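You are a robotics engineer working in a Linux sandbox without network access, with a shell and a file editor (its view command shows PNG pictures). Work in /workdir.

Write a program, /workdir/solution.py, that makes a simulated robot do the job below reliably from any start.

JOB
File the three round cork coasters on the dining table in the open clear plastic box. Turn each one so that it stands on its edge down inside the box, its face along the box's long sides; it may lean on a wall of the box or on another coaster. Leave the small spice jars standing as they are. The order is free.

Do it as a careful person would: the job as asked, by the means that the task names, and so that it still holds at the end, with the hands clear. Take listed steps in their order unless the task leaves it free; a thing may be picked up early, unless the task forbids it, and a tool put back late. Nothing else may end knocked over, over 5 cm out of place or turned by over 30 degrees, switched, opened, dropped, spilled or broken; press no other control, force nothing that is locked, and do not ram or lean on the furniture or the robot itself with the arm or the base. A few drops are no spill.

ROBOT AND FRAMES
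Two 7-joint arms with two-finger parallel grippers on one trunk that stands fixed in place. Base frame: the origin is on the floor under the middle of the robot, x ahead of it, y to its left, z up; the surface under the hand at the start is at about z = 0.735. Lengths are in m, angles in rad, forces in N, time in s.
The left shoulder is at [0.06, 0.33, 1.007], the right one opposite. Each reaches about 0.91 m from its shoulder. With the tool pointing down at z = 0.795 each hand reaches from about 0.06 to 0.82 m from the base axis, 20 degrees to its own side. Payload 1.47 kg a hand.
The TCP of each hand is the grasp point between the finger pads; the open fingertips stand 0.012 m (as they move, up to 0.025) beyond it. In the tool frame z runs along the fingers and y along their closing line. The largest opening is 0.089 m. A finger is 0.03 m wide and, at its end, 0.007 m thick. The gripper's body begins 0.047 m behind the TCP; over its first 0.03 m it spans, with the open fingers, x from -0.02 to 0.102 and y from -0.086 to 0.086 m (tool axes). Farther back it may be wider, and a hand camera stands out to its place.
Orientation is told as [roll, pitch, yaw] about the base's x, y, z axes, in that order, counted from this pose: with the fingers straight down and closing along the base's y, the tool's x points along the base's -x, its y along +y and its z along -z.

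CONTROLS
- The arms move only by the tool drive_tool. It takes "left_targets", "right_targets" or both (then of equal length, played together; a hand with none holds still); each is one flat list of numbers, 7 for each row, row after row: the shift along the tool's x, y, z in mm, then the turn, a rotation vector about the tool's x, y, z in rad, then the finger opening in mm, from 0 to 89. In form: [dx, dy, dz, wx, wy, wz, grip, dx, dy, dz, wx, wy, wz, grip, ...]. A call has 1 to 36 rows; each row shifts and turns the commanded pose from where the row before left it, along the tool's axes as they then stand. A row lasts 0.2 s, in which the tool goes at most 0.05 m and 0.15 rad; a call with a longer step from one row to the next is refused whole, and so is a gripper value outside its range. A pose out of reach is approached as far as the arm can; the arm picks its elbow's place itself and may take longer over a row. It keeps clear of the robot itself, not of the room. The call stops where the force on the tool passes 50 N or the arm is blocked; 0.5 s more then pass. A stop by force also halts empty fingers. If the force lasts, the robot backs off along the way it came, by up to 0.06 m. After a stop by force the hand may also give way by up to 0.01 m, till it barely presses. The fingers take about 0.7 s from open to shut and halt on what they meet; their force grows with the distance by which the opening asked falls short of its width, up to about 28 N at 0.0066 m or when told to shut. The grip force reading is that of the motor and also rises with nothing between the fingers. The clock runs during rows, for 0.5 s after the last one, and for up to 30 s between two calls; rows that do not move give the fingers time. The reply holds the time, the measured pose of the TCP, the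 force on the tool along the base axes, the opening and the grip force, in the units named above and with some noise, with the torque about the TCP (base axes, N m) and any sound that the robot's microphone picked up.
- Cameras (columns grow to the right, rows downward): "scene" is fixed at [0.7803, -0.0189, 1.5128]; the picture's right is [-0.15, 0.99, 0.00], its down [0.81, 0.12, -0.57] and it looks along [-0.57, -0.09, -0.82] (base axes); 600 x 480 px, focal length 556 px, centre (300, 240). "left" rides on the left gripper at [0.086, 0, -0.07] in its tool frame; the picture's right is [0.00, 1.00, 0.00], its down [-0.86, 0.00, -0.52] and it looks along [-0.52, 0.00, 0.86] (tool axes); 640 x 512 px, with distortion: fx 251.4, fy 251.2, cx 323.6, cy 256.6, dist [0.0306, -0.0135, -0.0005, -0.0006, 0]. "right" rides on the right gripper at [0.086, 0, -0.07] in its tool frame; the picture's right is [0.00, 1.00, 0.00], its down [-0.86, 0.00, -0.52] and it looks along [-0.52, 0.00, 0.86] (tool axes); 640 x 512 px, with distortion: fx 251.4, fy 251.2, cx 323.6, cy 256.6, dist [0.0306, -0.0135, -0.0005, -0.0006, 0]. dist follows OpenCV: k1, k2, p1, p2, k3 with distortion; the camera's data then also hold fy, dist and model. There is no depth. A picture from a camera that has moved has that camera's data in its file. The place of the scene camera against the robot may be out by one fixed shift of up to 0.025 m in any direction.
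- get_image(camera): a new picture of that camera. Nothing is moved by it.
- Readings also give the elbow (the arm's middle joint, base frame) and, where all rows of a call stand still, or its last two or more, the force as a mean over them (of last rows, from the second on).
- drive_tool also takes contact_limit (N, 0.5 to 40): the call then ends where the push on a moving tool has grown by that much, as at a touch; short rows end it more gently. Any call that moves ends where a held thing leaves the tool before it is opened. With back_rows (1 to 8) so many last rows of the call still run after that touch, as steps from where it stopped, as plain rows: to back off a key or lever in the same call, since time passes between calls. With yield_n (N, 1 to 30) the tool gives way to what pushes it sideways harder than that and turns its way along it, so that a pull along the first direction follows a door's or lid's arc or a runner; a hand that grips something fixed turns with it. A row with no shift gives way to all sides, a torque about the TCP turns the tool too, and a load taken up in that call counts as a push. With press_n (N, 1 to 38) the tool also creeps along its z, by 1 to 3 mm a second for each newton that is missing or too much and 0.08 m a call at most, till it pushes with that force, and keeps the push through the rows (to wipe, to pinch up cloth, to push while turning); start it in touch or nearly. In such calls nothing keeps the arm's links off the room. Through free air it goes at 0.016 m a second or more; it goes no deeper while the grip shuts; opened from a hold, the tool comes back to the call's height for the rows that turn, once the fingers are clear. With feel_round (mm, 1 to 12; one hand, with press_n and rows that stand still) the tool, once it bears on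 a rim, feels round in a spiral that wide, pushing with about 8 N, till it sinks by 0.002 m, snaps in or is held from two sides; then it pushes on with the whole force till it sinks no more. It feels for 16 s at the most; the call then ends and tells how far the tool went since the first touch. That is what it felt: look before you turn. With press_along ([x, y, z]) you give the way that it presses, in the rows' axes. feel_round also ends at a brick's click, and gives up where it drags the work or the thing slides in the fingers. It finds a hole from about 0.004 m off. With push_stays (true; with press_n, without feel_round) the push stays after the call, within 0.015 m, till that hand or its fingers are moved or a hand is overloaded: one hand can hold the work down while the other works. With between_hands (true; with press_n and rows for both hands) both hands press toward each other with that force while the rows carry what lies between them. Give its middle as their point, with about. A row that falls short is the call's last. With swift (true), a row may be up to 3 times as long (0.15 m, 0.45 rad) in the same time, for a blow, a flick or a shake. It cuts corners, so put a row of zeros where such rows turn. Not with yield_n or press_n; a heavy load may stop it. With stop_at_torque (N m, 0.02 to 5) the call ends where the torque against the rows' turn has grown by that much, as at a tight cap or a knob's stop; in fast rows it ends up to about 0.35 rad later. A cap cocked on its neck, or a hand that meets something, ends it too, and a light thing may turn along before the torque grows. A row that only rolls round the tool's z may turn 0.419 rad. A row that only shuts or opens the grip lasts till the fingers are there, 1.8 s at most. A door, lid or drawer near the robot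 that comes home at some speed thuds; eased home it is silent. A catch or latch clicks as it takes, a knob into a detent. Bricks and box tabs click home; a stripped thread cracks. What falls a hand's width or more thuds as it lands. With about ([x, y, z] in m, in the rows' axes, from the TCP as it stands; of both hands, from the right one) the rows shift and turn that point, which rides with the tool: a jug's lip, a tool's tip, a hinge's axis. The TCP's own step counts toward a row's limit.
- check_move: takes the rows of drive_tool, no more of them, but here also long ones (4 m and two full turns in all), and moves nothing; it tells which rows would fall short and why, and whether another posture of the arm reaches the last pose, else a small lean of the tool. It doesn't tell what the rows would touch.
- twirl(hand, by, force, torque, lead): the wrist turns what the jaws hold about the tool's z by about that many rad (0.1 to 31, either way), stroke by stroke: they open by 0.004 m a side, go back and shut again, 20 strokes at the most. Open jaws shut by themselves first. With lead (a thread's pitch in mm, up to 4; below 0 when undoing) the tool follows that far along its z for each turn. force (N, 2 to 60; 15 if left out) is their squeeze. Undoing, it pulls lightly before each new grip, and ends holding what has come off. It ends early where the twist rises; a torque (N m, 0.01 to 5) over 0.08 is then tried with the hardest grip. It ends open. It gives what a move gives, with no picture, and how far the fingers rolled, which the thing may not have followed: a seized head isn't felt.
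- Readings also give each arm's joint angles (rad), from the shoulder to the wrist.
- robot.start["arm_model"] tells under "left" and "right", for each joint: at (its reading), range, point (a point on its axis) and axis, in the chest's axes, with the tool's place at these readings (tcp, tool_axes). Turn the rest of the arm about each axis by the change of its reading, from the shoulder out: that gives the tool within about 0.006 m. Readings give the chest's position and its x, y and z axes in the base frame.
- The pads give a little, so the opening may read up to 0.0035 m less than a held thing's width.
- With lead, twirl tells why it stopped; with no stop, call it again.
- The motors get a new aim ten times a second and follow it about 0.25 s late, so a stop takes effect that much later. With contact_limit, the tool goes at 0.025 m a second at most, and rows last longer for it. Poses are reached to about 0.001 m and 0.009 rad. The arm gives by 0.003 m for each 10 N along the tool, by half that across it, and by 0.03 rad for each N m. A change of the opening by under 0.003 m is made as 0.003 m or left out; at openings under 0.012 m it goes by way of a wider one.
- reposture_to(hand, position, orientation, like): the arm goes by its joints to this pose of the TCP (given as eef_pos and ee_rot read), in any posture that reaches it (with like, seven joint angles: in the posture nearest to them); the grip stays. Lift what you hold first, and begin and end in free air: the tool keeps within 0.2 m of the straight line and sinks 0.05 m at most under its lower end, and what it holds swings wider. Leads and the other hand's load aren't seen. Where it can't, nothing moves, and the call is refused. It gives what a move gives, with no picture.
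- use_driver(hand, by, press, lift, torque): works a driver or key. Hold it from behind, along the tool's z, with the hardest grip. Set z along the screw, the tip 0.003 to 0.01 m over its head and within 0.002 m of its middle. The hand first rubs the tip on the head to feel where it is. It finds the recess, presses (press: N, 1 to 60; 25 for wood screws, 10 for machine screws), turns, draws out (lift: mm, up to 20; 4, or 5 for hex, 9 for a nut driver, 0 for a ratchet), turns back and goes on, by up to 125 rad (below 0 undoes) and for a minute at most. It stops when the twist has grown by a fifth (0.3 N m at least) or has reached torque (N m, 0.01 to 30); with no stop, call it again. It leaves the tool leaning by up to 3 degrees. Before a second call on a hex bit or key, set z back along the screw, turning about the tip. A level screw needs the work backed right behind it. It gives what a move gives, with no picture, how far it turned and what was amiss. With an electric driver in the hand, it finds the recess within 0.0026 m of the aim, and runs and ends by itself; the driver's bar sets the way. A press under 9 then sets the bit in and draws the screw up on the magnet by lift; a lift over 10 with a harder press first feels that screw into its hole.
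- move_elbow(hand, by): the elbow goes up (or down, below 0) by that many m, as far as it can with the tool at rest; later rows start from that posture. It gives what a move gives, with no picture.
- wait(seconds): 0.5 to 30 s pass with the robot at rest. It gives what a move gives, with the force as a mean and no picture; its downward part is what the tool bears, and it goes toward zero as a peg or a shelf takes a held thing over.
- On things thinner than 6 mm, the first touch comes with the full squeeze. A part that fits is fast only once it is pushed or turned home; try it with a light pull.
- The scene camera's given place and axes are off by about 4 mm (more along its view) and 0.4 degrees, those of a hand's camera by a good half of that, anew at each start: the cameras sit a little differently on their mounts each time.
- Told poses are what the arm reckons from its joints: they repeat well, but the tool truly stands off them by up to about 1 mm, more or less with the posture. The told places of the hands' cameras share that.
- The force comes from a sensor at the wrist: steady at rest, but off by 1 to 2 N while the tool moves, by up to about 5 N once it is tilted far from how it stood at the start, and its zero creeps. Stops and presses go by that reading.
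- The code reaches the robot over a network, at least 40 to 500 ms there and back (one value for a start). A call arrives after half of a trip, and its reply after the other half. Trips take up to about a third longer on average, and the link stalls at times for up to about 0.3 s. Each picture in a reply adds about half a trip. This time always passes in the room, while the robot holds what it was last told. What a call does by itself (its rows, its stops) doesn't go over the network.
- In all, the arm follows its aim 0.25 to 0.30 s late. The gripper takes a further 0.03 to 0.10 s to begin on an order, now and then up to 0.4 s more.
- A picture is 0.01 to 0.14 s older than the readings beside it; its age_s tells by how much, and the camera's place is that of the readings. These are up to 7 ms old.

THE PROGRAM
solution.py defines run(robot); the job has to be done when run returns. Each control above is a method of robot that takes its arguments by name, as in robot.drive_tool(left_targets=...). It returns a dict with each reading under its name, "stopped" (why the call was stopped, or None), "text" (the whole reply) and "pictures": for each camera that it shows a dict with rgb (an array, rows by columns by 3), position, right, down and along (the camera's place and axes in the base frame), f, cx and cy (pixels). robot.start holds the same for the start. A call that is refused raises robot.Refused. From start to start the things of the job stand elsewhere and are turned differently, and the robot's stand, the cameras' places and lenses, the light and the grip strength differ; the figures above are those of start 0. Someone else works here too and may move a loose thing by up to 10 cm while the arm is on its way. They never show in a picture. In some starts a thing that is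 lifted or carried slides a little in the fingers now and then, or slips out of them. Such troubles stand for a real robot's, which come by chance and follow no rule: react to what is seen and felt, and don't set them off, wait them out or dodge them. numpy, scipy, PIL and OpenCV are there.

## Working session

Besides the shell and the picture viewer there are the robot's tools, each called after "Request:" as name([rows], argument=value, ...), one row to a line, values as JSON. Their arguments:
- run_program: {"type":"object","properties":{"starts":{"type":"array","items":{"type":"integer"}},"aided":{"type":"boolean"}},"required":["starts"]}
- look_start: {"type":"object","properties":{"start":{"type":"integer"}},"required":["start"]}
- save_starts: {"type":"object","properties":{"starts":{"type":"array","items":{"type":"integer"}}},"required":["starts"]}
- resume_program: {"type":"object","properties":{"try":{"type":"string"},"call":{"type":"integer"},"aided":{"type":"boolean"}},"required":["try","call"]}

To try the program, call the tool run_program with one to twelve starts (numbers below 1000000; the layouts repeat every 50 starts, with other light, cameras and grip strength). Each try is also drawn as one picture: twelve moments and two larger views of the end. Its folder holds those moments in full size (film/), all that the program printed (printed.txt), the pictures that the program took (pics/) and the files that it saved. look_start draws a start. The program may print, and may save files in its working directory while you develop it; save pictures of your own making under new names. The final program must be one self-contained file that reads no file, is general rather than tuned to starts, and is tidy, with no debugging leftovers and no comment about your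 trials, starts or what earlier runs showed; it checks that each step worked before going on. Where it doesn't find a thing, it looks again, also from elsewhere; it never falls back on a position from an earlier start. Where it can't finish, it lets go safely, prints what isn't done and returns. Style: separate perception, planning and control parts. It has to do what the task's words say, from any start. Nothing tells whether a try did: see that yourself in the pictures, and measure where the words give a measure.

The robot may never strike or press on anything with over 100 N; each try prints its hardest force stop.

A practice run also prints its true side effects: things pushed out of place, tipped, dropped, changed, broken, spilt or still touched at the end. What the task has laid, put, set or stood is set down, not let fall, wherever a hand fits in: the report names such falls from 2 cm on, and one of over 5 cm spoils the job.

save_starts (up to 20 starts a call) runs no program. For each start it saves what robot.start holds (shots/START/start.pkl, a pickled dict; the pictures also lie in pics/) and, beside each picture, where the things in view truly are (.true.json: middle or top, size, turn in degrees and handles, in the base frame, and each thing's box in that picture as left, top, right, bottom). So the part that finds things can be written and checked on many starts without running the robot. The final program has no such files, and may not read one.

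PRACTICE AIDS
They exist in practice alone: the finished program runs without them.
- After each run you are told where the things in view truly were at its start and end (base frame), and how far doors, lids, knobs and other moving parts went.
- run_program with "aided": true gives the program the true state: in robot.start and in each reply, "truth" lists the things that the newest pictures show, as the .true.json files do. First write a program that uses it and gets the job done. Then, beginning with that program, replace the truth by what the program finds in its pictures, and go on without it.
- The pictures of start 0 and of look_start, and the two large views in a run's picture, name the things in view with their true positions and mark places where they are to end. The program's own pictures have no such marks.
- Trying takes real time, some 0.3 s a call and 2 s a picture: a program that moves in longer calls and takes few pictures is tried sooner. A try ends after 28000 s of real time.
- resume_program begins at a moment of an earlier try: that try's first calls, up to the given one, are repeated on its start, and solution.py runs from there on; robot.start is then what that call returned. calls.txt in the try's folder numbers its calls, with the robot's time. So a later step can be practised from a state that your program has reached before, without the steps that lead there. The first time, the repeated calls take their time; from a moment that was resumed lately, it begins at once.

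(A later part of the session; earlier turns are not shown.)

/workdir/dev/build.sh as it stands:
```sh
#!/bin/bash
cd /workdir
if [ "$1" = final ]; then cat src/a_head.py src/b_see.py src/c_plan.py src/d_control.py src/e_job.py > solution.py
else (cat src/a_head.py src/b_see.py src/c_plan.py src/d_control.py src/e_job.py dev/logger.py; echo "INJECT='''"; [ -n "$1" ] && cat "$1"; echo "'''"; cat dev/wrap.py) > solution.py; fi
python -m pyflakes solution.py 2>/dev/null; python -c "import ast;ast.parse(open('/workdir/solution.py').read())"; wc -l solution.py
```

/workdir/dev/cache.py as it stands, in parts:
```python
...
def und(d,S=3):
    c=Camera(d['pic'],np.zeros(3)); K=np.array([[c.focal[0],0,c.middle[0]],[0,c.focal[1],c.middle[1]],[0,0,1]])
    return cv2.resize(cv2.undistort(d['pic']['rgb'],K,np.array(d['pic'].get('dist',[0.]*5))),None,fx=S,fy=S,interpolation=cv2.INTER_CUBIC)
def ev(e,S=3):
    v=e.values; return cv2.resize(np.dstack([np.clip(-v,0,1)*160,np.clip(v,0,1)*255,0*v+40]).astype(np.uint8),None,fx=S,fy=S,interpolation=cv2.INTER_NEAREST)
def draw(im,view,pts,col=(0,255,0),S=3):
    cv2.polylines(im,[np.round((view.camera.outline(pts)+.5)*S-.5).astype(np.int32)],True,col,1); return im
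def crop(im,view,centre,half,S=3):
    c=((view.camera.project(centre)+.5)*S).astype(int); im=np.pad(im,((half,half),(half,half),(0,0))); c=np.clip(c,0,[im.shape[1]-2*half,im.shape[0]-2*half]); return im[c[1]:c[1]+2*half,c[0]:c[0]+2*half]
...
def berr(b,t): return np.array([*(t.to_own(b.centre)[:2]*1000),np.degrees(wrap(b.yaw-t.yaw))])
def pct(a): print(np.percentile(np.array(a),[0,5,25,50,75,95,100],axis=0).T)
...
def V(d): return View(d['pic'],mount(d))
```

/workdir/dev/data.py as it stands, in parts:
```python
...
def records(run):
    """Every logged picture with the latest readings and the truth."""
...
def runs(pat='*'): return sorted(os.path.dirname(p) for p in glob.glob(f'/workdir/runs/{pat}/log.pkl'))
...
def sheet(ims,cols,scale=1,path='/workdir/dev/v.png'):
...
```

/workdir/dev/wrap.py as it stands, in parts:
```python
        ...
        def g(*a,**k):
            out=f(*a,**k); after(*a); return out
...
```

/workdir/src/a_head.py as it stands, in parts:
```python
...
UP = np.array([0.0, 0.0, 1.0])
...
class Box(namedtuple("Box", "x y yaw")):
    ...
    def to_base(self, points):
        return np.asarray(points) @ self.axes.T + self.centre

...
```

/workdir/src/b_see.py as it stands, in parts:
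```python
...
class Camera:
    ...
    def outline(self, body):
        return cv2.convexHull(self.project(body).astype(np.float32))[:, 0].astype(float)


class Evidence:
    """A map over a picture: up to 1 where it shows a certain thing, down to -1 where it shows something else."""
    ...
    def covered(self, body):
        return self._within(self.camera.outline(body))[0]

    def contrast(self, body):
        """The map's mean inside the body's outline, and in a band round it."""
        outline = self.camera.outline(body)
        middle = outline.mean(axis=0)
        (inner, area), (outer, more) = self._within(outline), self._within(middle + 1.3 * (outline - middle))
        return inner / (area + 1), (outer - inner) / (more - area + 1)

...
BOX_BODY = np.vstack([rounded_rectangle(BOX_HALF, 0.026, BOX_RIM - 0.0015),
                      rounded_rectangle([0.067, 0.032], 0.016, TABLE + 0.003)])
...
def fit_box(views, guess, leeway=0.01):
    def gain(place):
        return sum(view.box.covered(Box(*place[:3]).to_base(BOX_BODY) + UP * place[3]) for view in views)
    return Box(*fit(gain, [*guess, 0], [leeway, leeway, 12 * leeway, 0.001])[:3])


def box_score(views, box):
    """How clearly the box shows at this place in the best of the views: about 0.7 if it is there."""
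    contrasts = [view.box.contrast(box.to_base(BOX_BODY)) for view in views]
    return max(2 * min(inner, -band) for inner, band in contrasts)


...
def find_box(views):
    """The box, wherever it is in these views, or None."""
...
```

```bash
cd /workdir; cat src/b_see.py
```

```text
# ======================================================================================
# Perception: cork is told by its yellowness, the box by how it pales the cloth's red squares.
# A thing is located by moving its model's outline until it covers the most evidence of it.
# ======================================================================================

def ramp(value, zero, one):
    return np.clip((value - zero) / (one - zero), 0, 1)


def sharpened(image):
    """Turn blurred borders into steps: each pixel takes the nearer of the extremes round it."""
    near = cv2.getStructuringElement(cv2.MORPH_ELLIPSE, (7, 7))
    least, most = cv2.erode(image, near), cv2.dilate(image, near)
    return np.where(most - least < 0.15, image, np.where(image - least < most - image, least, most))


def cloth_white(rgb):
    """The colour of the cloth's white squares: the least red of what lies next to red."""
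    red = (rgb[..., 0] > 2.2 * rgb[..., 1] + 10) & (rgb[..., 2] > 0.75 * rgb[..., 1])
    beside = rgb[cv2.dilate(red.astype(np.uint8), np.ones((15, 15), np.uint8)) > 0]
    if len(beside) < 500:
        return np.full(3, np.percentile(rgb, 90) + 1)
    bright = beside[beside[:, 1] >= np.percentile(beside[:, 1], 70)]
    greenness = bright[:, 1] / (bright[:, 0] + 1)
    return np.median(bright[greenness >= np.median(greenness)], axis=0) + 1


class Camera:
    """Where a picture was taken from; mount is how far the camera sits off its told place, in its own axes."""

    def __init__(self, picture, mount):
        self.axes = np.array([picture["right"], picture["down"], picture["along"]], float)
        self.position = picture["position"] + mount @ self.axes
        self.focal = np.array([picture["f"], picture.get("fy", picture["f"])])
        self.middle = np.array([picture["cx"], picture["cy"]])
        self.pixels = np.dstack(np.indices(picture["rgb"].shape[:2])[::-1])

    def undistorted(self, picture):
        lens = np.array([[self.focal[0], 0, self.middle[0]], [0, self.focal[1], self.middle[1]], [0, 0, 1]])
        return cv2.undistort(np.asarray(picture["rgb"], np.float32), lens, np.array(picture.get("dist", [0.0] * 5)))

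    def project(self, points):
        seen = (np.asarray(points) - self.position) @ self.axes.T
        return self.middle + self.focal * seen[..., :2] / np.maximum(seen[..., 2:], 0.01)

    def rays(self):
        return unit((self.pixels - self.middle) / self.focal @ self.axes[:2] + self.axes[2])

    def outline(self, body):
        return cv2.convexHull(self.project(body).astype(np.float32))[:, 0].astype(float)


class Evidence:
    """A map over a picture: up to 1 where it shows a certain thing, down to -1 where it shows something else."""

    def __init__(self, camera, values):
        self.camera, self.values = camera, values.astype(np.float32)
        self.running = np.cumsum(np.pad(self.values, 1), axis=1)

    def at(self, grid):
        return cv2.remap(self.values, self.camera.project(grid).astype(np.float32), None, cv2.INTER_LINEAR)

    def _within(self, outline):
        """The map's sum inside a convex outline, from the running sums along it, and the outline's area."""
        corners = np.vstack([outline, outline[:1]])
        run = np.append(0, np.cumsum(np.abs(np.diff(corners[:, 1]))))
        marks = np.union1d(np.linspace(0, run[-1], 241), run)
        u, v = np.interp(marks, run, corners[:, 0]), np.interp(marks, run, corners[:, 1])
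        u, v, rise = (u[1:] + u[:-1]) / 2, (v[1:] + v[:-1]) / 2, np.diff(v)
        return map_coordinates(self.running, [v + 1, u + 0.5], order=1, mode="nearest") @ rise, u @ rise

    def covered(self, body):
        return self._within(self.camera.outline(body))[0]

    def contrast(self, body):
        """The map's mean inside the body's outline, and in a band round it."""
        outline = self.camera.outline(body)
        middle = outline.mean(axis=0)
        (inner, area), (outer, more) = self._within(outline), self._within(middle + 1.3 * (outline - middle))
        return inner / (area + 1), (outer - inner) / (more - area + 1)

    def without(self, bodies):
        """The same map less the evidence that these bodies account for."""
        most = np.ones_like(self.values)
        for body in bodies:
            cv2.fillConvexPoly(most, np.round(self.camera.outline(body)).astype(np.int32), 0)
        return Evidence(self.camera, np.minimum(self.values, most))


class View:
    """One picture of a hand's camera, as evidence of cork, of the box and of the black fingers."""

    def __init__(self, picture, mount):
        self.camera = camera = Camera(picture, mount)
        rgb = cv2.GaussianBlur(camera.undistorted(picture), (0, 0), 0.7)
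        r, g, b = np.moveaxis(rgb / cloth_white(rgb), -1, 0).astype(np.float32)
        redness, yellowness = 1 - g / (r + 0.02), (g - b) / (r + 0.1)
        self.fingers = Evidence(camera, 2 * ramp(r, 0.6, 0.4) - 1)

        lit = ramp(r, 0.15, 0.3)
        lit[int(camera.middle[1] + 0.65 * camera.focal[1]):] = 0      # the gripper's own body
        cork = ramp(yellowness, 0.09, 0.15) * ramp(redness, 0.55, 0.45)
        self.cork = Evidence(camera, cork - (1 - cork) * lit)

        steep = ramp(-camera.rays()[..., 2], 0.6, 0.7)                # seen at a slant, the cloth glares
        cloth = ramp(yellowness, 0.06, 0.03) * ramp(r, 0.3, 0.45) * lit * steep
        redness = sharpened(redness)
        red = ramp(redness, 0.39, 0.53)
        pale = cv2.morphologyEx(ramp(redness, 0.055, 0.11) * (1 - red) * cloth, cv2.MORPH_OPEN, np.ones((3, 3), np.uint8))
        self.box = Evidence(camera, pale - red * cloth)


def rounded_rectangle(half, radius, height):
    """Points on the round corners of a level rectangle."""
    corner = [np.asarray(half) - radius + radius * heading(a)[:2] for a in np.linspace(0, np.pi / 2, 7)]
    ring = np.vstack([np.multiply(corner, signs) for signs in itertools.product((1, -1), repeat=2)])
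    return np.column_stack([ring, np.full(len(ring), height)])


# Convex bodies, as points: the box in its own axes, an open finger in the hand's, a coaster's rounded rim.
BOX_BODY = np.vstack([rounded_rectangle(BOX_HALF, 0.026, BOX_RIM - 0.0015),
                      rounded_rectangle([0.067, 0.032], 0.016, TABLE + 0.003)])
FINGER_BODY = np.array([(x, y, z) for x in (-0.0134, 0.0153) for y, z in ((0, 0.01), (0.0073, 0.01), (0, -0.022), (0.008, -0.022))])
RIM = (COASTER_RADIUS - 0.0006) * np.array([heading(a)[:2] for a in np.linspace(0, 2 * np.pi, 40, endpoint=False)])


def disc_body(disc):
    rim = disc.centre + RIM @ plane_axes(disc.normal)
    return np.vstack([rim + side * disc.normal * (COASTER_THICKNESS - 0.001) / 2 for side in (1, -1)])


def fit(gain, guess, leeway, tries=((),)):
    """The parameters near the guess that gain most; leeway is how far each may be expected to stray.

    The search begins at the best of the tries, which are changes of the first parameters in units of their leeway.
    """
    guess, leeway = np.array(guess, float), np.array(leeway, float)

    def loss(change):
        return 3 * change @ change - gain(guess + change * leeway)

    change = min((np.pad(np.array(first, float), (0, len(guess) - len(first))) for first in tries), key=loss)
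    for size in (0.7, 0.3):
        simplex = change + size * np.vstack([np.zeros(len(guess)), np.eye(len(guess))])
        change = minimize(loss, change, method="Nelder-Mead", options={"initial_simplex": simplex, "xatol": 0.02, "fatol": 1}).x
    return guess + change * leeway


def measure_mount(view, pose, opening):
    """How far the camera sits off its told place, from where it sees the tips of the open fingers."""
    fingers = [pose.p + (FINGER_BODY + [0, opening / 2, 0]) * [1, side, 1] @ pose.R.T for side in (1, -1)]
    tips = view.camera.project([(finger[0] + finger[4]) / 2 for finger in fingers])
    near = np.linalg.norm(view.camera.pixels[:, :, None] - tips, axis=-1).min(axis=-1) < 40
    evidence = Evidence(view.camera, view.fingers.values * near)

    def gain(shift):
        return sum(evidence.covered(finger + shift) for finger in fingers)

    shift = fit(gain, np.zeros(3), np.full(3, 0.003))
    clear = gain(shift) > 0.9 * np.maximum(evidence.values, 0).sum()
    return -view.camera.axes @ shift * clear


def fit_box(views, guess, leeway=0.01):
    def gain(place):
        return sum(view.box.covered(Box(*place[:3]).to_base(BOX_BODY) + UP * place[3]) for view in views)
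    return Box(*fit(gain, [*guess, 0], [leeway, leeway, 12 * leeway, 0.001])[:3])


def box_score(views, box):
    """How clearly the box shows at this place in the best of the views: about 0.7 if it is there."""
    contrasts = [view.box.contrast(box.to_base(BOX_BODY)) for view in views]
    return max(2 * min(inner, -band) for inner, band in contrasts)


def fit_lying(view, centre, rise=0.003):
    """A level coaster near this centre, whose height is known to about rise."""
    return Disc(fit(lambda p: view.cork.covered(disc_body(Disc(p, UP))), centre, [0.01, 0.01, rise]), UP)


def cork_score(view, disc):
    """How clearly a coaster shows in this place by itself: near 1 if it is there."""
    inner, band = view.cork.contrast(disc_body(disc))
    return inner - max(band + 0.4, 0)


def held_disc(pose, grip):
    return Disc(pose.p + pose.R @ grip, pose.R[:, 1])


def fit_held(view, pose, taken):
    """The middle of the pinched coaster in the hand's axes, from the ends of its edge-on strip, or None.

    It may have slid since it was taken, but not deeper into the fingers.
    """
    eye = (view.camera.position - pose.p) @ pose.R * [1, 0, 1]
    angles = np.radians(np.arange(-15, 66, 0.1))
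    rays = np.column_stack([-np.sin(angles), 0 * angles, np.cos(angles)])
    clear = angles[view.cork.at(pose.p + (eye + 0.125 * rays[None]) @ pose.R.T)[0] < -0.4]
    far = clear[clear < np.radians(35)].max(initial=angles[0])
    near = clear[clear > np.radians(35)].min(initial=angles[-1])
    depth = max(COASTER_RADIUS * np.cos((near + far) / 2) / np.sin((near - far) / 2) - 0.001, taken[2] - 0.002 - eye[2])
    grip = eye + [-(COASTER_RADIUS + depth * np.sin(far)) / np.cos(far), 0, depth]
    return grip if abs(grip[0]) < 0.055 and grip[2] < 0.075 else None


def fit_standing(view, box, guess, others):
    """How a coaster stands near the guess, and whether it shows there beside these other discs."""
    cork = view.cork.without([disc_body(disc) for disc in others])

    def body(place):
        return disc_body(Stand(guess.wall, *place).disc(box))

    place = fit(lambda p: cork.covered(body(p)), [WALL_LEAN, guess.along, guess.offset, 0],
                [0.1, 0.01, 0.002, 0.03], itertools.product(range(8), range(-3, 4)))
    shows = view.cork.contrast(body(place))[0] > 0.65 and cork.contrast(body(place))[0] > 0.06
    return Stand(guess.wall, *place), shows


def follow_standing(view, box, known, held):
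    """The known coasters in the box as they now stand, as far as they show past the held one."""
    stands = list(known)
    for index, guess in enumerate(known):
        stand, shows = fit_standing(view, box, guess, [held] + [s.disc(box) for s in stands if s is not guess])
        if shows:
            stands[index] = stand
    return stands


def find_standing(view, box, expected):
    """All the coasters in the box, whether they stand as expected or not."""
    stands = list(expected)
    for _ in 2 * expected:
        if stands:
            stand, shows = fit_standing(view, box, stands.pop(0), [s.disc(box) for s in stands])
            stands += [stand] if shows else []
    for wall in (1, -1, 1, -1):
        if len(stands) < COASTERS:
            stand, shows = fit_standing(view, box, Stand(wall, WALL_LEAN, 0, WALL_OFFSET, 0), [s.disc(box) for s in stands])
            stands += [stand] if shows else []
    return stands


def grid(xs, ys):
    return np.stack(np.meshgrid(xs, ys, 0.0, indexing="ij"), axis=-1)[:, :, 0]


PLAN = grid(np.arange(0.16, 1.0, 0.004), np.arange(-0.62, 0.62, 0.004))
STENCIL = grid(*2 * [0.004 * np.arange(-32, 33)])


def match(plan, inside, outside):
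    """By how much the evidence inside a stencil exceeds that in a band outside it, all over the plan."""
    return cv2.filter2D(plan, -1, inside / inside.sum() - outside / outside.sum(), borderType=cv2.BORDER_CONSTANT)


def peaks(scores, least, most):
    """The cells of the highest local maxima."""
    cells = np.argwhere((scores >= cv2.dilate(scores, np.ones((11, 11), np.uint8))) & (scores > least))
    return sorted(map(tuple, cells), key=lambda cell: -scores[cell])[:most]


def find_box(views):
    """The box, wherever it is in these views, or None."""
    plan = sum(view.box.at(PLAN + UP * (TABLE + BOX_RIM) / 2) for view in views)
    yaws = np.radians(np.arange(0, 180, 15))
    beyond = [np.max(abs(Box(0, 0, yaw).to_own(STENCIL)[..., :2]) - BOX_HALF, axis=-1) for yaw in yaws]
    scores = np.array([match(plan, b < 0, (b > 0.005) & (b < 0.03)) for b in beyond])
    guesses = [Box(*PLAN[cell][:2], yaws[scores.argmax(axis=0)[cell]]) for cell in peaks(scores.max(axis=0), 0.15, 3)]
    boxes = [fit_box(views, fit_box(views, guess)) for guess in guesses]
    return max((box for box in boxes if box_score(views, box) > 0.25), key=lambda box: box_score(views, box), default=None)


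def find_lying(views, support):
    """The coasters that lie at the height of this support, the clearest first."""
    distance, height, found = flat_distance(STENCIL, 0), support + COASTER_THICKNESS / 2, []
    for view in views:
        scores = match(view.cork.at(PLAN + UP * height), distance < COASTER_RADIUS, abs(distance - 0.055) < 0.008)
        for cell in peaks(scores, 1.1, 6):
            sized = fit_lying(view, PLAN[cell] + UP * height, 0.02)
            if abs(sized.centre[2] - height) < 0.022 and cork_score(view, sized) > 0.8:
                centre = fit_lying(view, PLAN[cell] + UP * height, 0.0003).centre
                found.append((scores[cell], Disc(np.append(centre[:2], height), UP)))
    discs = []
    for _, disc in sorted(found, key=lambda scored: -scored[0]):
        if all(flat_distance(disc.centre, other.centre) > COASTER_RADIUS for other in discs):
            discs.append(disc)
    return discs
```

```bash
cd /workdir; grep -n -E "^#|STOP|REFUSED|get_image" runs/016_start34/trace.txt | cut -c1-230; cat runs/016_start34/printed.txt; ls runs/016_start34 runs/016_start34/film; cat dev/data.py dev/cache.py dev/hist.py dev/lm.py; dev/build.sh final
```

```text
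2:2 get_image run/g/survey/look/picture left
6:5 get_image run/g/survey/look/picture right
9:# survey  [array([0.421, 0.049, 0.834]), array([0.498, 0.231, 0.834]), array([ 0.501, -0.15 ,  0.834])] {'left': array([-0.00181353,  0.00096375, -0.00251907]), 'right': array([-0.00103732, -0.00303059, -0.00205271])}
12:9 get_image run/run/pinch_next/look/picture left
15:11 get_image run/run/pinch_next/look/picture left
21:16 get_image carry_to_box/g/look_past_held/look/picture left
23:# held [-2.  0. 48.] box err -2 -1 0.1 []
25:18 get_image file_held/g/look_past_held/look/picture left
27:# held [-2.  0. 48.] box err -2 -1 0.2 []
29:20 drive_tool run/run/file_held/feel_for left t 60.6 STOP stopped in row 12 (left hand): the force on the tool changed by as much as was asked; the commanded pose now lies on the row's line, as far along as the tool got [0.7381
33:# slot (-1, -0.011, np.float64(0.028001280028534435)) [-7. 12.]
35:25 get_image file_held/g/check_box/look/picture left
37:# check box err -2 -1 0.2 [[-1.0, 0.074, -0.013, 0.033, -0.007]]
41:29 get_image run/run/pinch_next/look/picture left
44:31 get_image run/run/pinch_next/look/picture left
50:36 get_image carry_to_box/g/look_past_held/look/picture left
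52:# held [-2.  0. 49.] box err -2 -1 -0.1 [[-1.0, 0.065, -0.013, 0.034, -0.0]]
54:38 get_image file_held/g/look_past_held/look/picture left
56:# held [-1.  0. 49.] box err -2 -1 -0.0 [[-1.0, 0.069, -0.013, 0.034, -0.001]]
58:40 drive_tool run/run/file_held/feel_for left t 108.4 STOP stopped in row 12 (left hand): the force on the tool changed by as much as was asked; the commanded pose now lies on the row's line, as far along as the tool got [0.681
61:# slot (1, 0.011, np.float64(0.028001280028534435)) [7. 0.]
63:44 get_image file_held/g/check_box/look/picture left
65:# check box err -2 -2 0.1 [[1.0, 0.106, 0.009, 0.034, -0.021], [-1.0, 0.087, -0.013, 0.034, -0.021]]
69:48 get_image run/run/pinch_next/look/picture right
72:50 get_image run/run/pinch_next/look/picture right
78:55 get_image carry_to_box/g/look_past_held/look/picture right
80:# held [-12.   0.  54.] box err -1 0 0.0 [[1.0, 0.114, 0.01, 0.034, -0.015], [-1.0, 0.092, -0.013, 0.033, -0.047]]
82:57 get_image file_held/g/look_past_held/look/picture right
84:# held [-11.   0.  54.] box err 1 -1 4.0 [[1.0, 0.113, 0.013, 0.032, -0.083], [-1.0, 0.093, -0.014, 0.034, -0.118]]
89:# slot (1, np.float64(-0.016), np.float64(0.018394833296789547)) [  5. -24.]
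91:63 get_image file_held/g/check_box/look/picture right
96:67 get_image run/g/survey/look/picture left
100:70 get_image run/g/survey/look/picture right
104:73 get_image inspect_box/g/check_box/look/picture left
106:# check box err -2 -2 -0.1 [[-1.0, 0.084, -0.013, 0.035, -0.016]]
109:76 get_image run/g/survey/look/picture left
113:79 get_image run/g/survey/look/picture right
117:82 get_image inspect_box/g/check_box/look/picture left
119:# check box err -2 -2 0.0 [[-1.0, 0.085, -0.013, 0.035, -0.019], [1.0, 0.188, -0.002, 0.03, 0.096], [1.0, 0.116, 0.01, 0.034, -0.018]]
121:# survey  [] {'left': array([-0.00181353,  0.00096375, -0.00251907]), 'right': array([-0.00103732, -0.00303059, -0.00205271])}
123:85 get_image run scene
Setback: the box is not where it was.
All coasters stand in the box.
l(-2,48)l-7 l(-1,49)l7 r(-11,54)l5 seen [5, 11, 7] t 210.3
runs/016_start34:
calls.txt
film
film.png
log.pkl
pics
printed.txt
solution.py
trace.txt

runs/016_start34/film:
00_0s.png
01_15s.png
02_41s.png
03_57s.png
04_72s.png
05_88s.png
06_105s.png
07_129s.png
08_150s.png
09_171s.png
10_210s.png
11_211s.png
import pickle,glob,os,json
exec(open('/workdir/src/a_head.py').read())
np.set_printoptions(precision=3,suppress=True,linewidth=200)
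def records(run):
    """Every logged picture with the latest readings and the truth."""
    log=pickle.load(open(run+'/log.pkl','rb')); reading=None; box=None; out=[]
    for i,(n,k,r,tag) in enumerate(log):
        if 'clock' in r and 'left_eef_pos' in r: reading=r
        T=r.get('truth') or []
        b=[t for t in T if t['name']=='food box' and 'centre' in t]
        if b: box=Box(*b[0]['centre'][:2],np.radians(b[0]['yaw']))
        for cam,p in r['pictures'].items():
            pic=dict(p); pic['rgb']=cv2.imdecode(p['rgb'],1)[...,::-1].copy()
            d=dict(run=run,i=i,cam=cam,pic=pic,box=box,truth=T,tag=tag,coasters=[t for t in T if t['name']=='cork coaster'],kind='scene' if cam=='scene' else 'start' if i==0 else '')
            if cam!='scene':
                P=Pose(np.array(reading[cam+'_eef_pos']),Rotation.from_euler('xyz',reading[cam+'_ee_rot']).as_matrix()@TOOL_DOWN); w=reading[cam+'_width']; d['pose']=P; d['width']=w
                if i:
                    down=-P.R[2,2]>.6; held=w<.01
                    d['kind']=('park' if abs(P.p[2]-1.06)<.005 and abs(abs(P.p[1])-.42)<.01 else 'survey' if abs(P.p[2]-1.04)<.005 and abs(abs(P.p[1])-.22)<.01 else
                      ('overbox' if P.p[2]>.935 else 'mouth' if P.p[2]>.875 else 'low') if down and held else 'after' if down else 'lifted' if held else 'over' if P.p[2]>.9 else 'beside')
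            out.append(d)
    return out
def runs(pat='*'): return sorted(os.path.dirname(p) for p in glob.glob(f'/workdir/runs/{pat}/log.pkl'))
def project(pic,X):
    R=np.array([pic['right'],pic['down'],pic['along']]); x=(np.asarray(X,float)-pic['position'])@R.T
    u=x[...,0]/x[...,2]; v=x[...,1]/x[...,2]
    if 'dist' in pic:
        k1,k2,p1,p2,k3=pic['dist']; r=u*u+v*v; g=1+k1*r+k2*r*r
        u,v=u*g+2*p1*u*v+p2*(r+2*u*u),v*g+p1*(r+2*v*v)+2*p2*u*v
    return np.stack([pic['cx']+pic['f']*u,pic['cy']+pic.get('fy',pic['f'])*v],-1)
def sheet(ims,cols,scale=1,path='/workdir/dev/v.png'):
    h=max(i.shape[0] for i in ims); w=max(i.shape[1] for i in ims); out=[]
    for im in ims:
        if im.ndim==2: im=np.dstack([im]*3)
        c=np.zeros((h,w,3),np.uint8); c[:im.shape[0],:im.shape[1]]=np.clip(im,0,255); out.append(c)
    while len(out)%cols: out.append(np.zeros_like(out[0]))
    g=np.vstack([np.hstack(out[i:i+cols]) for i in range(0,len(out),cols)])
    cv2.imwrite(path,cv2.resize(g,None,fx=scale,fy=scale,interpolation=cv2.INTER_AREA if scale<1 else cv2.INTER_CUBIC)[...,::-1])
exec(open('/workdir/dev/data.py').read())
import time
def allrec(kinds,pat='*'):
    for r in runs(pat):
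        for d in records(r):
            if d['kind'] in kinds: yield d
def load(): exec(open('/workdir/src/b_see.py').read(),globals())
def und(d,S=3):
    c=Camera(d['pic'],np.zeros(3)); K=np.array([[c.focal[0],0,c.middle[0]],[0,c.focal[1],c.middle[1]],[0,0,1]])
    return cv2.resize(cv2.undistort(d['pic']['rgb'],K,np.array(d['pic'].get('dist',[0.]*5))),None,fx=S,fy=S,interpolation=cv2.INTER_CUBIC)
def ev(e,S=3):
    v=e.values; return cv2.resize(np.dstack([np.clip(-v,0,1)*160,np.clip(v,0,1)*255,0*v+40]).astype(np.uint8),None,fx=S,fy=S,interpolation=cv2.INTER_NEAREST)
def draw(im,view,pts,col=(0,255,0),S=3):
    cv2.polylines(im,[np.round((view.camera.outline(pts)+.5)*S-.5).astype(np.int32)],True,col,1); return im
def crop(im,view,centre,half,S=3):
    c=((view.camera.project(centre)+.5)*S).astype(int); im=np.pad(im,((half,half),(half,half),(0,0))); c=np.clip(c,0,[im.shape[1]-2*half,im.shape[0]-2*half]); return im[c[1]:c[1]+2*half,c[0]:c[0]+2*half]
def wrap(a): return (a+np.pi/2)%np.pi-np.pi/2
def berr(b,t): return np.array([*(t.to_own(b.centre)[:2]*1000),np.degrees(wrap(b.yaw-t.yaw))])
def pct(a): print(np.percentile(np.array(a),[0,5,25,50,75,95,100],axis=0).T)
load()

_m={}
def mount(d):
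    s=int(d['run'].split('start')[1]); h=d['cam']
    if (s,h) not in _m:
        st=pickle.load(open(f'/workdir/shots/{s}/start.pkl','rb')); P=Pose(np.array(st[h+'_eef_pos']),Rotation.from_euler('xyz',st[h+'_ee_rot']).as_matrix()@TOOL_DOWN)
        _m[s,h]=measure_mount(View(st['pictures'][h],np.zeros(3)),P,st[h+'_width'])
    return _m[s,h]
def V(d): return View(d['pic'],mount(d))
import pickle,sys,numpy as np
for run in sys.argv[1:]:
    log=pickle.load(open(run+'/log.pkl','rb')); clock=0; prev=None; box=None
    print(run)
    for i,(n,k,r,tag) in enumerate(log):
        clock=r.get('clock',clock); T=r.get('truth') or []
        b=[t for t in T if t['name']=='food box' and 'centre' in t]
        if b: box=b[0]
        a=np.radians(box['yaw']); R=np.array([[np.cos(a),np.sin(a)],[-np.sin(a),np.cos(a)]])
        out=[]
        for t in T:
            if t['name']=='cork coaster' and t['centre'][2]<.83:
                o=R@(np.array(t['centre'][:2])-box['centre'][:2]); out.append((round(o[1]*1000),round(o[0]*1000),round(t['centre'][2]*1000),abs(90-t['tilt'])))
        out.sort()
        if out and out!=prev: print(i,n,clock,out,box['centre'][:2],r.get('stopped') or '')
        prev=out
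import sys,cv2,numpy as np,pickle
# usage: lm.py run cols scale call...   (montage of logged pictures)
log=pickle.load(open(sys.argv[1]+'/log.pkl','rb')); cols=int(sys.argv[2]); sc=float(sys.argv[3]); ims=[]
idx=[i for i,e in enumerate(log) if e[2]['pictures']]
sel=[idx[int(a)] if a.startswith('-') else int(a) for a in sys.argv[4:]] or idx
for i in sel:
    for cam,p in log[i][2]['pictures'].items():
        im=cv2.imdecode(p['rgb'],1); c=np.zeros((512,640,3),np.uint8); c[:im.shape[0],:im.shape[1]]=im
        cv2.putText(c,f'{i} {cam} {log[i][3][-30:]}',(5,500),0,.7,(0,255,255),2); ims.append(c)
while len(ims)%cols: ims.append(np.zeros_like(ims[0]))
g=np.vstack([np.hstack(ims[i:i+cols]) for i in range(0,len(ims),cols)])
cv2.imwrite('/workdir/dev/v.png',cv2.resize(g,None,fx=sc,fy=sc,interpolation=cv2.INTER_AREA if sc<1 else cv2.INTER_CUBIC))
1101 solution.py
```

Request:
run_program(starts=[0,2])

```text
start 0: the program ran to its end; ended at 138 s after 63 calls; force stops 0; side effects: none; picture: runs/017_start0/film.png
truly, at the start (base frame, m): cork coaster middle [0.37, -0.05, 0.834], turned 90.0 degrees; food box top [0.513, -0.037, 0.739], turned -62.0 degrees; cork coaster middle [0.45, 0.13, 0.834], turned 90.0 degrees; cork coaster middle [0.45, -0.25, 0.834], turned 90.0 degrees; spice jar middle [0.45, 0.13, 0.781], turned 90.0 degrees; spice jar middle [0.45, -0.25, 0.781], turned 90.0 degrees; autumn mug middle [0.588, -0.539, 0.788], turned -130.0 degrees; food box middle [0.513, -0.037, 0.765], turned -62.0 degrees; spice jar middle [0.37, -0.05, 0.781], turned 90.0 degrees; plastic box lid middle [0.625, -0.675, 0.988], turned 130.0 degrees; round trivet middle [0.772, -0.189, 0.739], turned 90.0 degrees
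truly, at the end (base frame, m): cork coaster middle [0.527, -0.008, 0.786], turned 59.0 degrees; food box top [0.513, -0.036, 0.739], turned -62.0 degrees; cork coaster middle [0.548, -0.031, 0.785], turned -23.0 degrees; cork coaster middle [0.479, -0.044, 0.786], turned -40.0 degrees; lid middle [0.45, -0.25, 0.823], turned 90.0 degrees; spice jar middle [0.45, -0.25, 0.781], turned 90.0 degrees; autumn mug middle [0.588, -0.539, 0.788], turned -130.0 degrees; lid middle [0.45, 0.13, 0.823], turned 90.0 degrees; spice jar middle [0.45, 0.13, 0.781], turned 90.0 degrees; plastic tub middle [0.445, -0.76, 0.805], turned 90.0 degrees; oilcloth clip middle [0.232, -0.63, 0.723], turned 90.0 degrees; lid middle [0.37, -0.05, 0.823], turned 90.0 degrees
All coasters stand in the box.

start 2: the program ran to its end; ended at 138 s after 66 calls; force stops 0; side effects: none; picture: runs/017_start2/film.png
truly, at the start (base frame, m): cork coaster middle [0.37, 0.0, 0.834], turned 90.0 degrees; food box top [0.522, 0.023, 0.739], turned 155.0 degrees; cork coaster middle [0.45, 0.18, 0.834], turned 90.0 degrees; cork coaster middle [0.45, -0.2, 0.834], turned 90.0 degrees; spice jar middle [0.45, -0.2, 0.781], turned 90.0 degrees; spice jar middle [0.45, 0.18, 0.781], turned 90.0 degrees; spice jar middle [0.37, 0.0, 0.781], turned 90.0 degrees; food box middle [0.522, 0.023, 0.765], turned 155.0 degrees; autumn mug middle [0.588, -0.489, 0.788], turned -130.0 degrees
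truly, at the end (base frame, m): cork coaster middle [0.523, -0.003, 0.785], turned 27.0 degrees; food box top [0.524, 0.023, 0.739], turned 155.0 degrees; cork coaster middle [0.546, 0.05, 0.785], turned 139.0 degrees; cork coaster middle [0.5, -0.002, 0.785], turned -9.0 degrees; lid middle [0.45, -0.2, 0.823], turned 90.0 degrees; lid middle [0.45, 0.18, 0.823], turned 90.0 degrees; autumn mug middle [0.588, -0.489, 0.788], turned -130.0 degrees; spice jar middle [0.45, -0.2, 0.781], turned 90.0 degrees; spice jar middle [0.45, 0.18, 0.781], turned 90.0 degrees
All coasters stand in the box.
```

```bash
cd /workdir; python dev/lm.py runs/016_start34 3 0.8 55 57 63 73 82 85; python dev/hist.py runs/016_start34 | cut -c1-200
```

```text
runs/016_start34
19 drive_tool 57.3 [(20, 9, 803, 7)] [0.721, 0.137] 
20 drive_tool 60.6 [(23, 9, 786, 7)] [0.721, 0.137] stopped in row 12 (left hand): the force on the tool changed by as much as was asked; the commanded pose now lies on the row's line, as far along as
21 drive_tool 62.0 [(19, 12, 785, 12)] [0.721, 0.137] 
22 drive_tool 64.4 [(32, 12, 785, 5)] [0.721, 0.137] 
39 drive_tool 105.1 [(-34, -12, 803, 7), (32, 12, 785, 5)] [0.721, 0.137] 
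40 drive_tool 108.4 [(-33, -11, 786, 7), (32, 13, 785, 6)] [0.72, 0.139] stopped in row 12 (left hand): the force on the tool changed by as much as was asked; the commanded pose now lies on the row's 
58 drive_tool 147.6 [(-33, -11, 786, 7), (-21, 16, 804, 5), (32, 13, 785, 6)] [0.72, 0.139] 
59 drive_tool 149.6 [(-33, -11, 786, 7), (-22, 18, 791, 5), (32, 13, 785, 6)] [0.72, 0.139] 
60 drive_tool 151.1 [(-33, -11, 786, 7), (-24, 17, 785, 7), (32, 13, 785, 6)] [0.72, 0.139] 
```

View /workdir/dev/v.png

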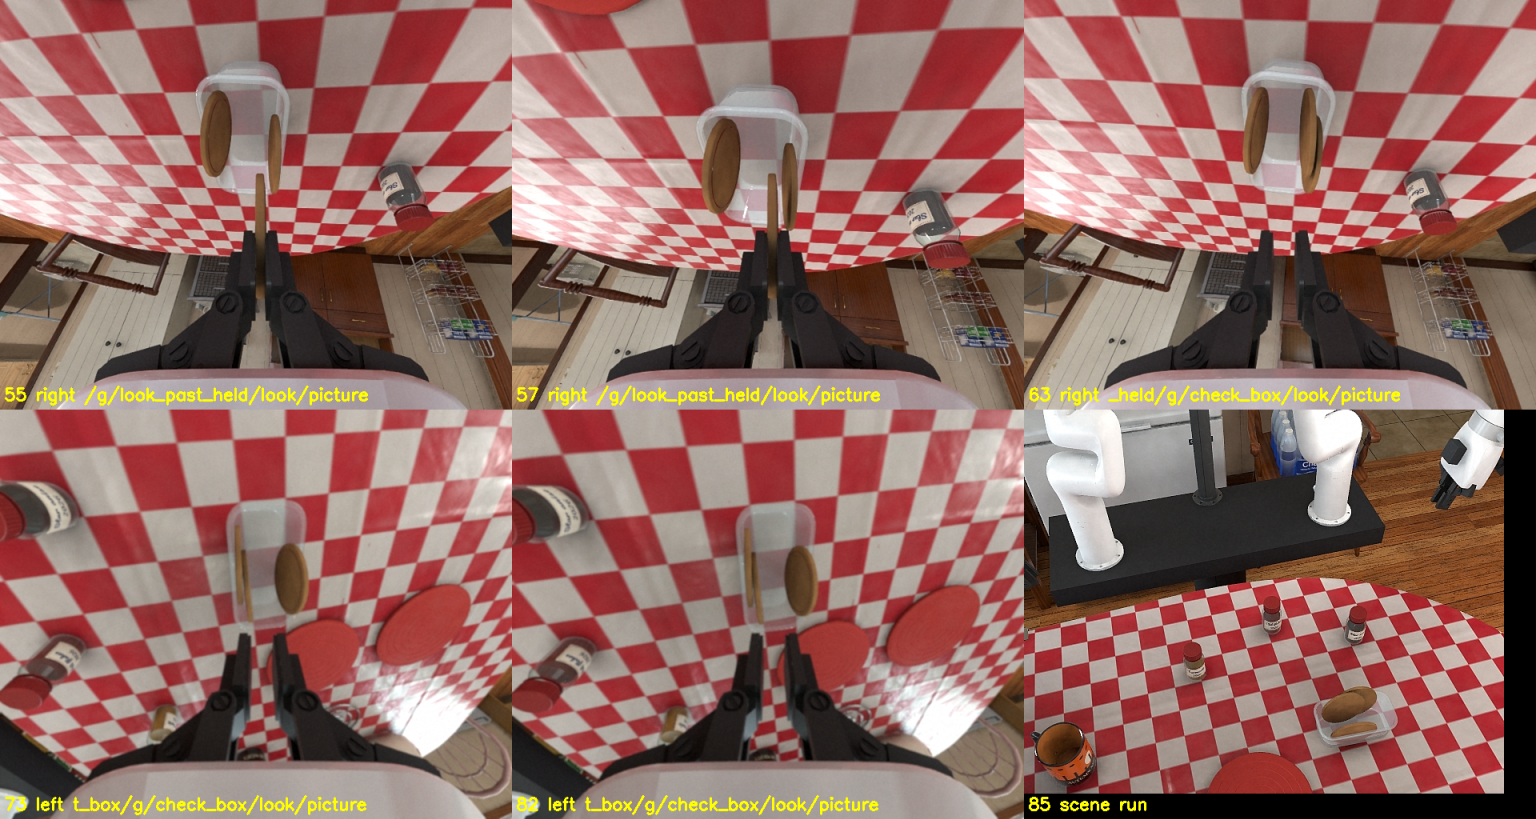

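```bash
cd /workdir; for r in runs/01[4-6]_*; do echo -n "$(basename $r) "; grep "^# held" $r/trace.txt | sed 's/# held \[//; s/\].*//' | tr -s ' ' | tr '\n' '|'; echo; done; ls runs | tr '\n' ' '
```

```text
014_start0 
015_start1 -1. 0. 49.|-1. 0. 48.|-1. 0. 50.|-1. 0. 50.|33. 0. 45.|33. 0. 45.|
015_start15 -0. 0. 49.|-0. 0. 49.|-0. 0. 50.|-0. 0. 49.|14. 0. 54.|14. 0. 53.|
016_start1  3. 0. 48.| 3. 0. 49.| 2. 0. 49.| 2. 0. 49.|30. 0. 45.|30. 0. 45.|
016_start13  1. 0. 48.| 1. 0. 48.| 3. 0. 52.| 3. 0. 51.|31. 0. 46.|31. 0. 48.|
016_start17  1. 0. 48.| 1. 0. 49.| 8. 0. 48.| 5. 0. 61.|-31. 0. 44.|-31. 0. 44.|
016_start22 -0. 0. 50.|-0. 0. 49.| 0. 0. 49.| 0. 0. 49.|30. 0. 45.|31. 0. 45.|
016_start26 -0. 0. 48.|-0. 0. 48.| 2. 0. 50.| 2. 0. 50.|-28. 0. 49.|-28. 0. 48.|
016_start3 -2. 0. 48.| 3. 0. 48.|-0. 0. 50.|-0. 0. 50.|-32. 0. 44.|-33. 0. 44.|
016_start30  2. 0. 53.| 2. 0. 53.| 1. 0. 50.| 1. 0. 50.|-26. 0. 49.|-27. 0. 48.|
016_start34 -2. 0. 48.|-2. 0. 48.|-2. 0. 49.|-1. 0. 49.|-12. 0. 54.|-11. 0. 54.|
016_start35 -0. 0. 49.|-0. 0. 49.|-1. 0. 48.|-2. 0. 49.|-32. 0. 44.|-32. 0. 44.|
016_start6  5. 0. 49.| 5. 0. 51.| 1. 0. 49.| 1. 0. 49.|31. 0. 46.|30. 0. 45.|
016_start7  4. 0. 52.| 6. 0. 48.| 1. 0. 49.| 1. 0. 49.|-28. 0. 47.|-27. 0. 46.|
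016_start9  3. 0. 48.| 2. 0. 48.|-1. 0. 51.|-0. 0. 50.|-28. 0. 45.|-28. 0. 44.|
003_start0 004_start0 005_start0 005_start1 006_start0 007_start0 008_start0 009_start0 009_start2 009_start3 009_start4 010_start0 011_start10 011_start11 011_start12 011_start13 011_start14 011_start15 011_start16 011_start5 011_start6 011_start7 011_start8 011_start9 012_start0 013_start10 013_start5 013_start7 013_start8 014_start0 015_start1 015_start15 016_start1 016_start13 016_start17 016_start22 016_start26 016_start3 016_start30 016_start34 016_start35 016_start6 016_start7 016_start9 017_start0 017_start2 grep: runs/014_start0/trace.txt: No such file or directory
```

```bash
cd /workdir; cat > dev/t14.py <<'EOF'
exec(open('/workdir/dev/cache.py').read())
import sys
rows=[]
for r in runs('01[3-6]*'):
    for d in records(r):
        if d['cam']=='scene' or d['i']==0 or d['box'] is None: continue
        if not ('look_past_held' in d['tag'] or 'check_box' in d['tag']): continue
        v=V(d); t=d['box']; b=fit_box([v],t)
        inner,band=v.box.contrast(t.to_base(BOX_BODY))
        neg=Evidence(v.camera,np.minimum(v.box.values,0)).contrast(t.to_base(BOX_BODY))[0]
        rows.append((box_score([v],b),inner,band,neg,*berr(b,t),os.path.basename(r),d['i']))
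rows.sort()
for x in rows[:12]: print(np.array(x[:7]),x[7:])
print(len(rows)); pct([x[:7] for x in rows])
rows.sort(key=lambda x:-abs(x[6]))
for x in rows[:8]: print(np.array(x[:7]),x[7:])
EOF
python dev/t14.py
```

```text
[ 0.248  0.121 -0.296 -0.    -0.808 -0.104  2.249] ('016_start34', 63)
[ 0.275  0.137 -0.234 -0.001  0.139  0.169  0.129] ('016_start34', 57)
[ 0.314  0.157 -0.308 -0.001  0.392  0.562 -0.702] ('016_start3', 57)
[ 0.324  0.158 -0.336 -0.001 -1.957  0.809 -0.566] ('016_start35', 63)
[ 0.325  0.161 -0.386 -0.001 -0.248 -0.171  0.523] ('015_start1', 66)
[ 0.328  0.158 -0.267 -0.002 -3.275  0.174 -1.438] ('016_start35', 57)
[ 0.341  0.169 -0.282 -0.001 -0.593  0.166 -0.168] ('016_start34', 55)
[ 0.363  0.176 -0.295 -0.006 -1.716 -1.345  0.19 ] ('016_start17', 59)
[ 0.364  0.177 -0.203 -0.002  6.251 -0.561 -1.294] ('016_start7', 58)
[ 0.372  0.186 -0.347 -0.001  2.358  0.704 -0.688] ('016_start3', 63)
[ 0.391  0.196 -0.228 -0.    -0.635  0.009  0.098] ('016_start30', 60)
[ 0.402  0.197 -0.286 -0.003  0.745 -1.487  0.196] ('016_start26', 57)
129
[[ 0.248  0.35   0.507  0.605  0.701  0.829  0.911]
 [ 0.121  0.172  0.27   0.321  0.384  0.442  0.474]
 [-0.571 -0.508 -0.409 -0.35  -0.306 -0.244 -0.203]
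 [-0.01  -0.007 -0.004 -0.002 -0.001 -0.     0.001]
 [-5.825 -2.318 -1.4   -0.329  0.16   1.608  6.251]
 [-4.24  -1.601 -0.844 -0.251  0.427  0.971  1.225]
 [-4.029 -1.285 -0.543 -0.117  0.196  0.782  4.792]]
[ 0.638  0.312 -0.397 -0.009  1.874 -4.24   4.792] ('016_start26', 44)
[ 0.527  0.261 -0.306 -0.     1.333 -0.681 -4.029] ('016_start26', 63)
[ 0.248  0.121 -0.296 -0.    -0.808 -0.104  2.249] ('016_start34', 63)
[ 0.649  0.322 -0.327 -0.    -0.162  0.776 -1.827] ('016_start22', 38)
[ 0.328  0.158 -0.267 -0.002 -3.275  0.174 -1.438] ('016_start35', 57)
[ 0.83   0.427 -0.412 -0.003 -0.168  1.225 -1.383] ('016_start22', 25)
[ 0.443  0.337 -0.207 -0.001 -1.747 -0.523 -1.333] ('016_start1', 46)
[ 0.681  0.338 -0.361 -0.004  0.746 -0.751 -1.298] ('016_start26', 36)
```

```bash
cd /workdir; cat > dev/t15.py <<'EOF'
exec(open('/workdir/dev/cache.py').read())
ims=[]
for run,i in (('016_start26',44),('016_start26',63),('016_start34',63)):
    d=[d for d in records('/workdir/runs/'+run) if d['i']==i][0]
    v=V(d); t=d['box']; b=fit_box([v],t)
    for im in (und(d),ev(v.box)):
        draw(im,v,t.to_base(BOX_BODY),(0,0,255)); draw(im,v,b.to_base(BOX_BODY),(255,255,0))
        ims.append(crop(im,v,t.centre+UP*.77,300))
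sheet(ims[0::2]+ims[1::2],3,0.7)
EOF
python dev/t15.py
```

```text
(no output)
```

View /workdir/dev/v.png

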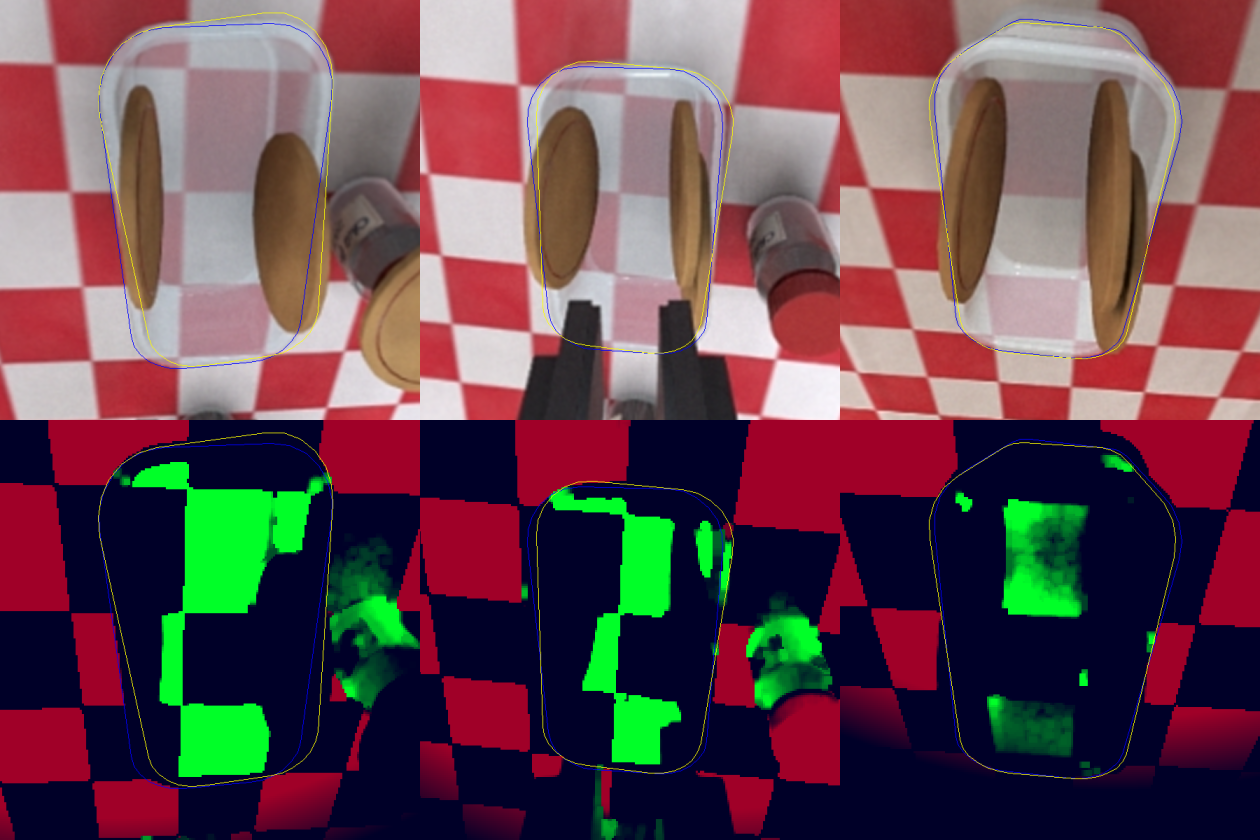

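```bash
cd /workdir; cat > dev/t16.py <<'EOF'
exec(open('/workdir/dev/cache.py').read())
from multiprocessing import Pool
def area(v,b): return abs(cv2.contourArea(v.camera.outline(b.to_base(BOX_BODY)).astype(np.float32)))
def one(r):
    rng=np.random.default_rng(0)
    ds=[d for d in records(r) if d['cam']!='scene' and d['i']]
    sv=[V(d) for d in ds if 'survey' in d['tag']][:2]
    b0=find_box(sv); hist=[]; out=[]; bs={k:b0 for k in ('single','all','last3','prior1','prior.5')}
    for d in ds:
        if not ('look_past_held' in d['tag'] or 'check_box' in d['tag']): continue
        v=V(d); t=d['box']; hist.append(v)
        known=bs['all']; g=lambda b: v.box.covered(b.to_base(BOX_BODY))/area(v,known)
        free=fit_box([v],known); gains=[g(free)-g(known)]
        for m in (0.003,0.005,0.01,0.02,0.05,0.1):
            a=rng.uniform(0,6.3); k=known._replace(x=known.x+m*np.cos(a),y=known.y+m*np.sin(a))
            gains.append(g(fit_box([v],k))-g(k))
        bs['single']=fit_box([v],bs['single']); bs['all']=fit_box(hist,bs['all']); bs['last3']=fit_box(hist[-3:],bs['last3'])
        bs['prior1']=fit_box([v],bs['prior1'],0.001); bs['prior.5']=fit_box([v],bs['prior.5'],0.0005)
        out.append((gains,{k:berr(b,t) for k,b in bs.items()},d['tag']))
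    return out
with Pool(4) as p: R=sum(p.map(one,runs('01[56]*')),[])
print('gain'); pct([x[0] for x in R])
for k in R[0][1]: print(k); pct([x[1][k] for x in R])
EOF
OMP_NUM_THREADS=1 python dev/t16.py
```

```text
gain
[[-0.002 -0.     0.001  0.005  0.01   0.023  0.045]
 [ 0.002  0.004  0.011  0.018  0.026  0.04   0.077]
 [-0.001  0.012  0.019  0.031  0.041  0.063  0.096]
 [ 0.015  0.027  0.042  0.059  0.078  0.125  0.163]
 [ 0.001  0.062  0.109  0.128  0.172  0.245  0.288]
 [ 0.001  0.139  0.285  0.385  0.453  0.556  0.654]
 [ 0.078  0.144  0.394  0.538  0.794  0.956  1.24 ]]
single
[[-5.953 -2.386 -1.328 -0.429  0.109  1.762  6.331]
 [-2.652 -1.504 -0.886 -0.163  0.485  0.929  2.322]
 [-4.052 -1.339 -0.597 -0.178  0.213  0.745  3.406]]
all
[[-3.728 -2.117 -1.406 -0.488  0.078  1.411  2.056]
 [-1.878 -1.509 -0.789 -0.222  0.409  0.877  1.621]
 [-1.951 -0.862 -0.635 -0.482  0.125  0.803  1.127]]
last3
[[-3.805 -2.171 -1.195 -0.61  -0.037  1.251  2.783]
 [-2.174 -1.494 -0.864 -0.24   0.346  0.828  1.576]
 [-1.43  -0.99  -0.579 -0.225  0.256  0.784  1.544]]
prior1
[[-5.257 -2.022 -1.295 -0.476  0.068  0.97   2.261]
 [-2.16  -1.729 -0.916 -0.186  0.343  0.778  1.139]
 [-1.781 -0.757 -0.445 -0.051  0.173  0.571  0.796]]
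prior.5
[[-3.272 -2.201 -1.399 -0.656  0.141  1.187  2.365]
 [-2.265 -1.649 -0.802 -0.211  0.295  0.857  1.199]
 [-1.778 -0.94  -0.465 -0.249  0.054  0.537  1.08 ]]
```

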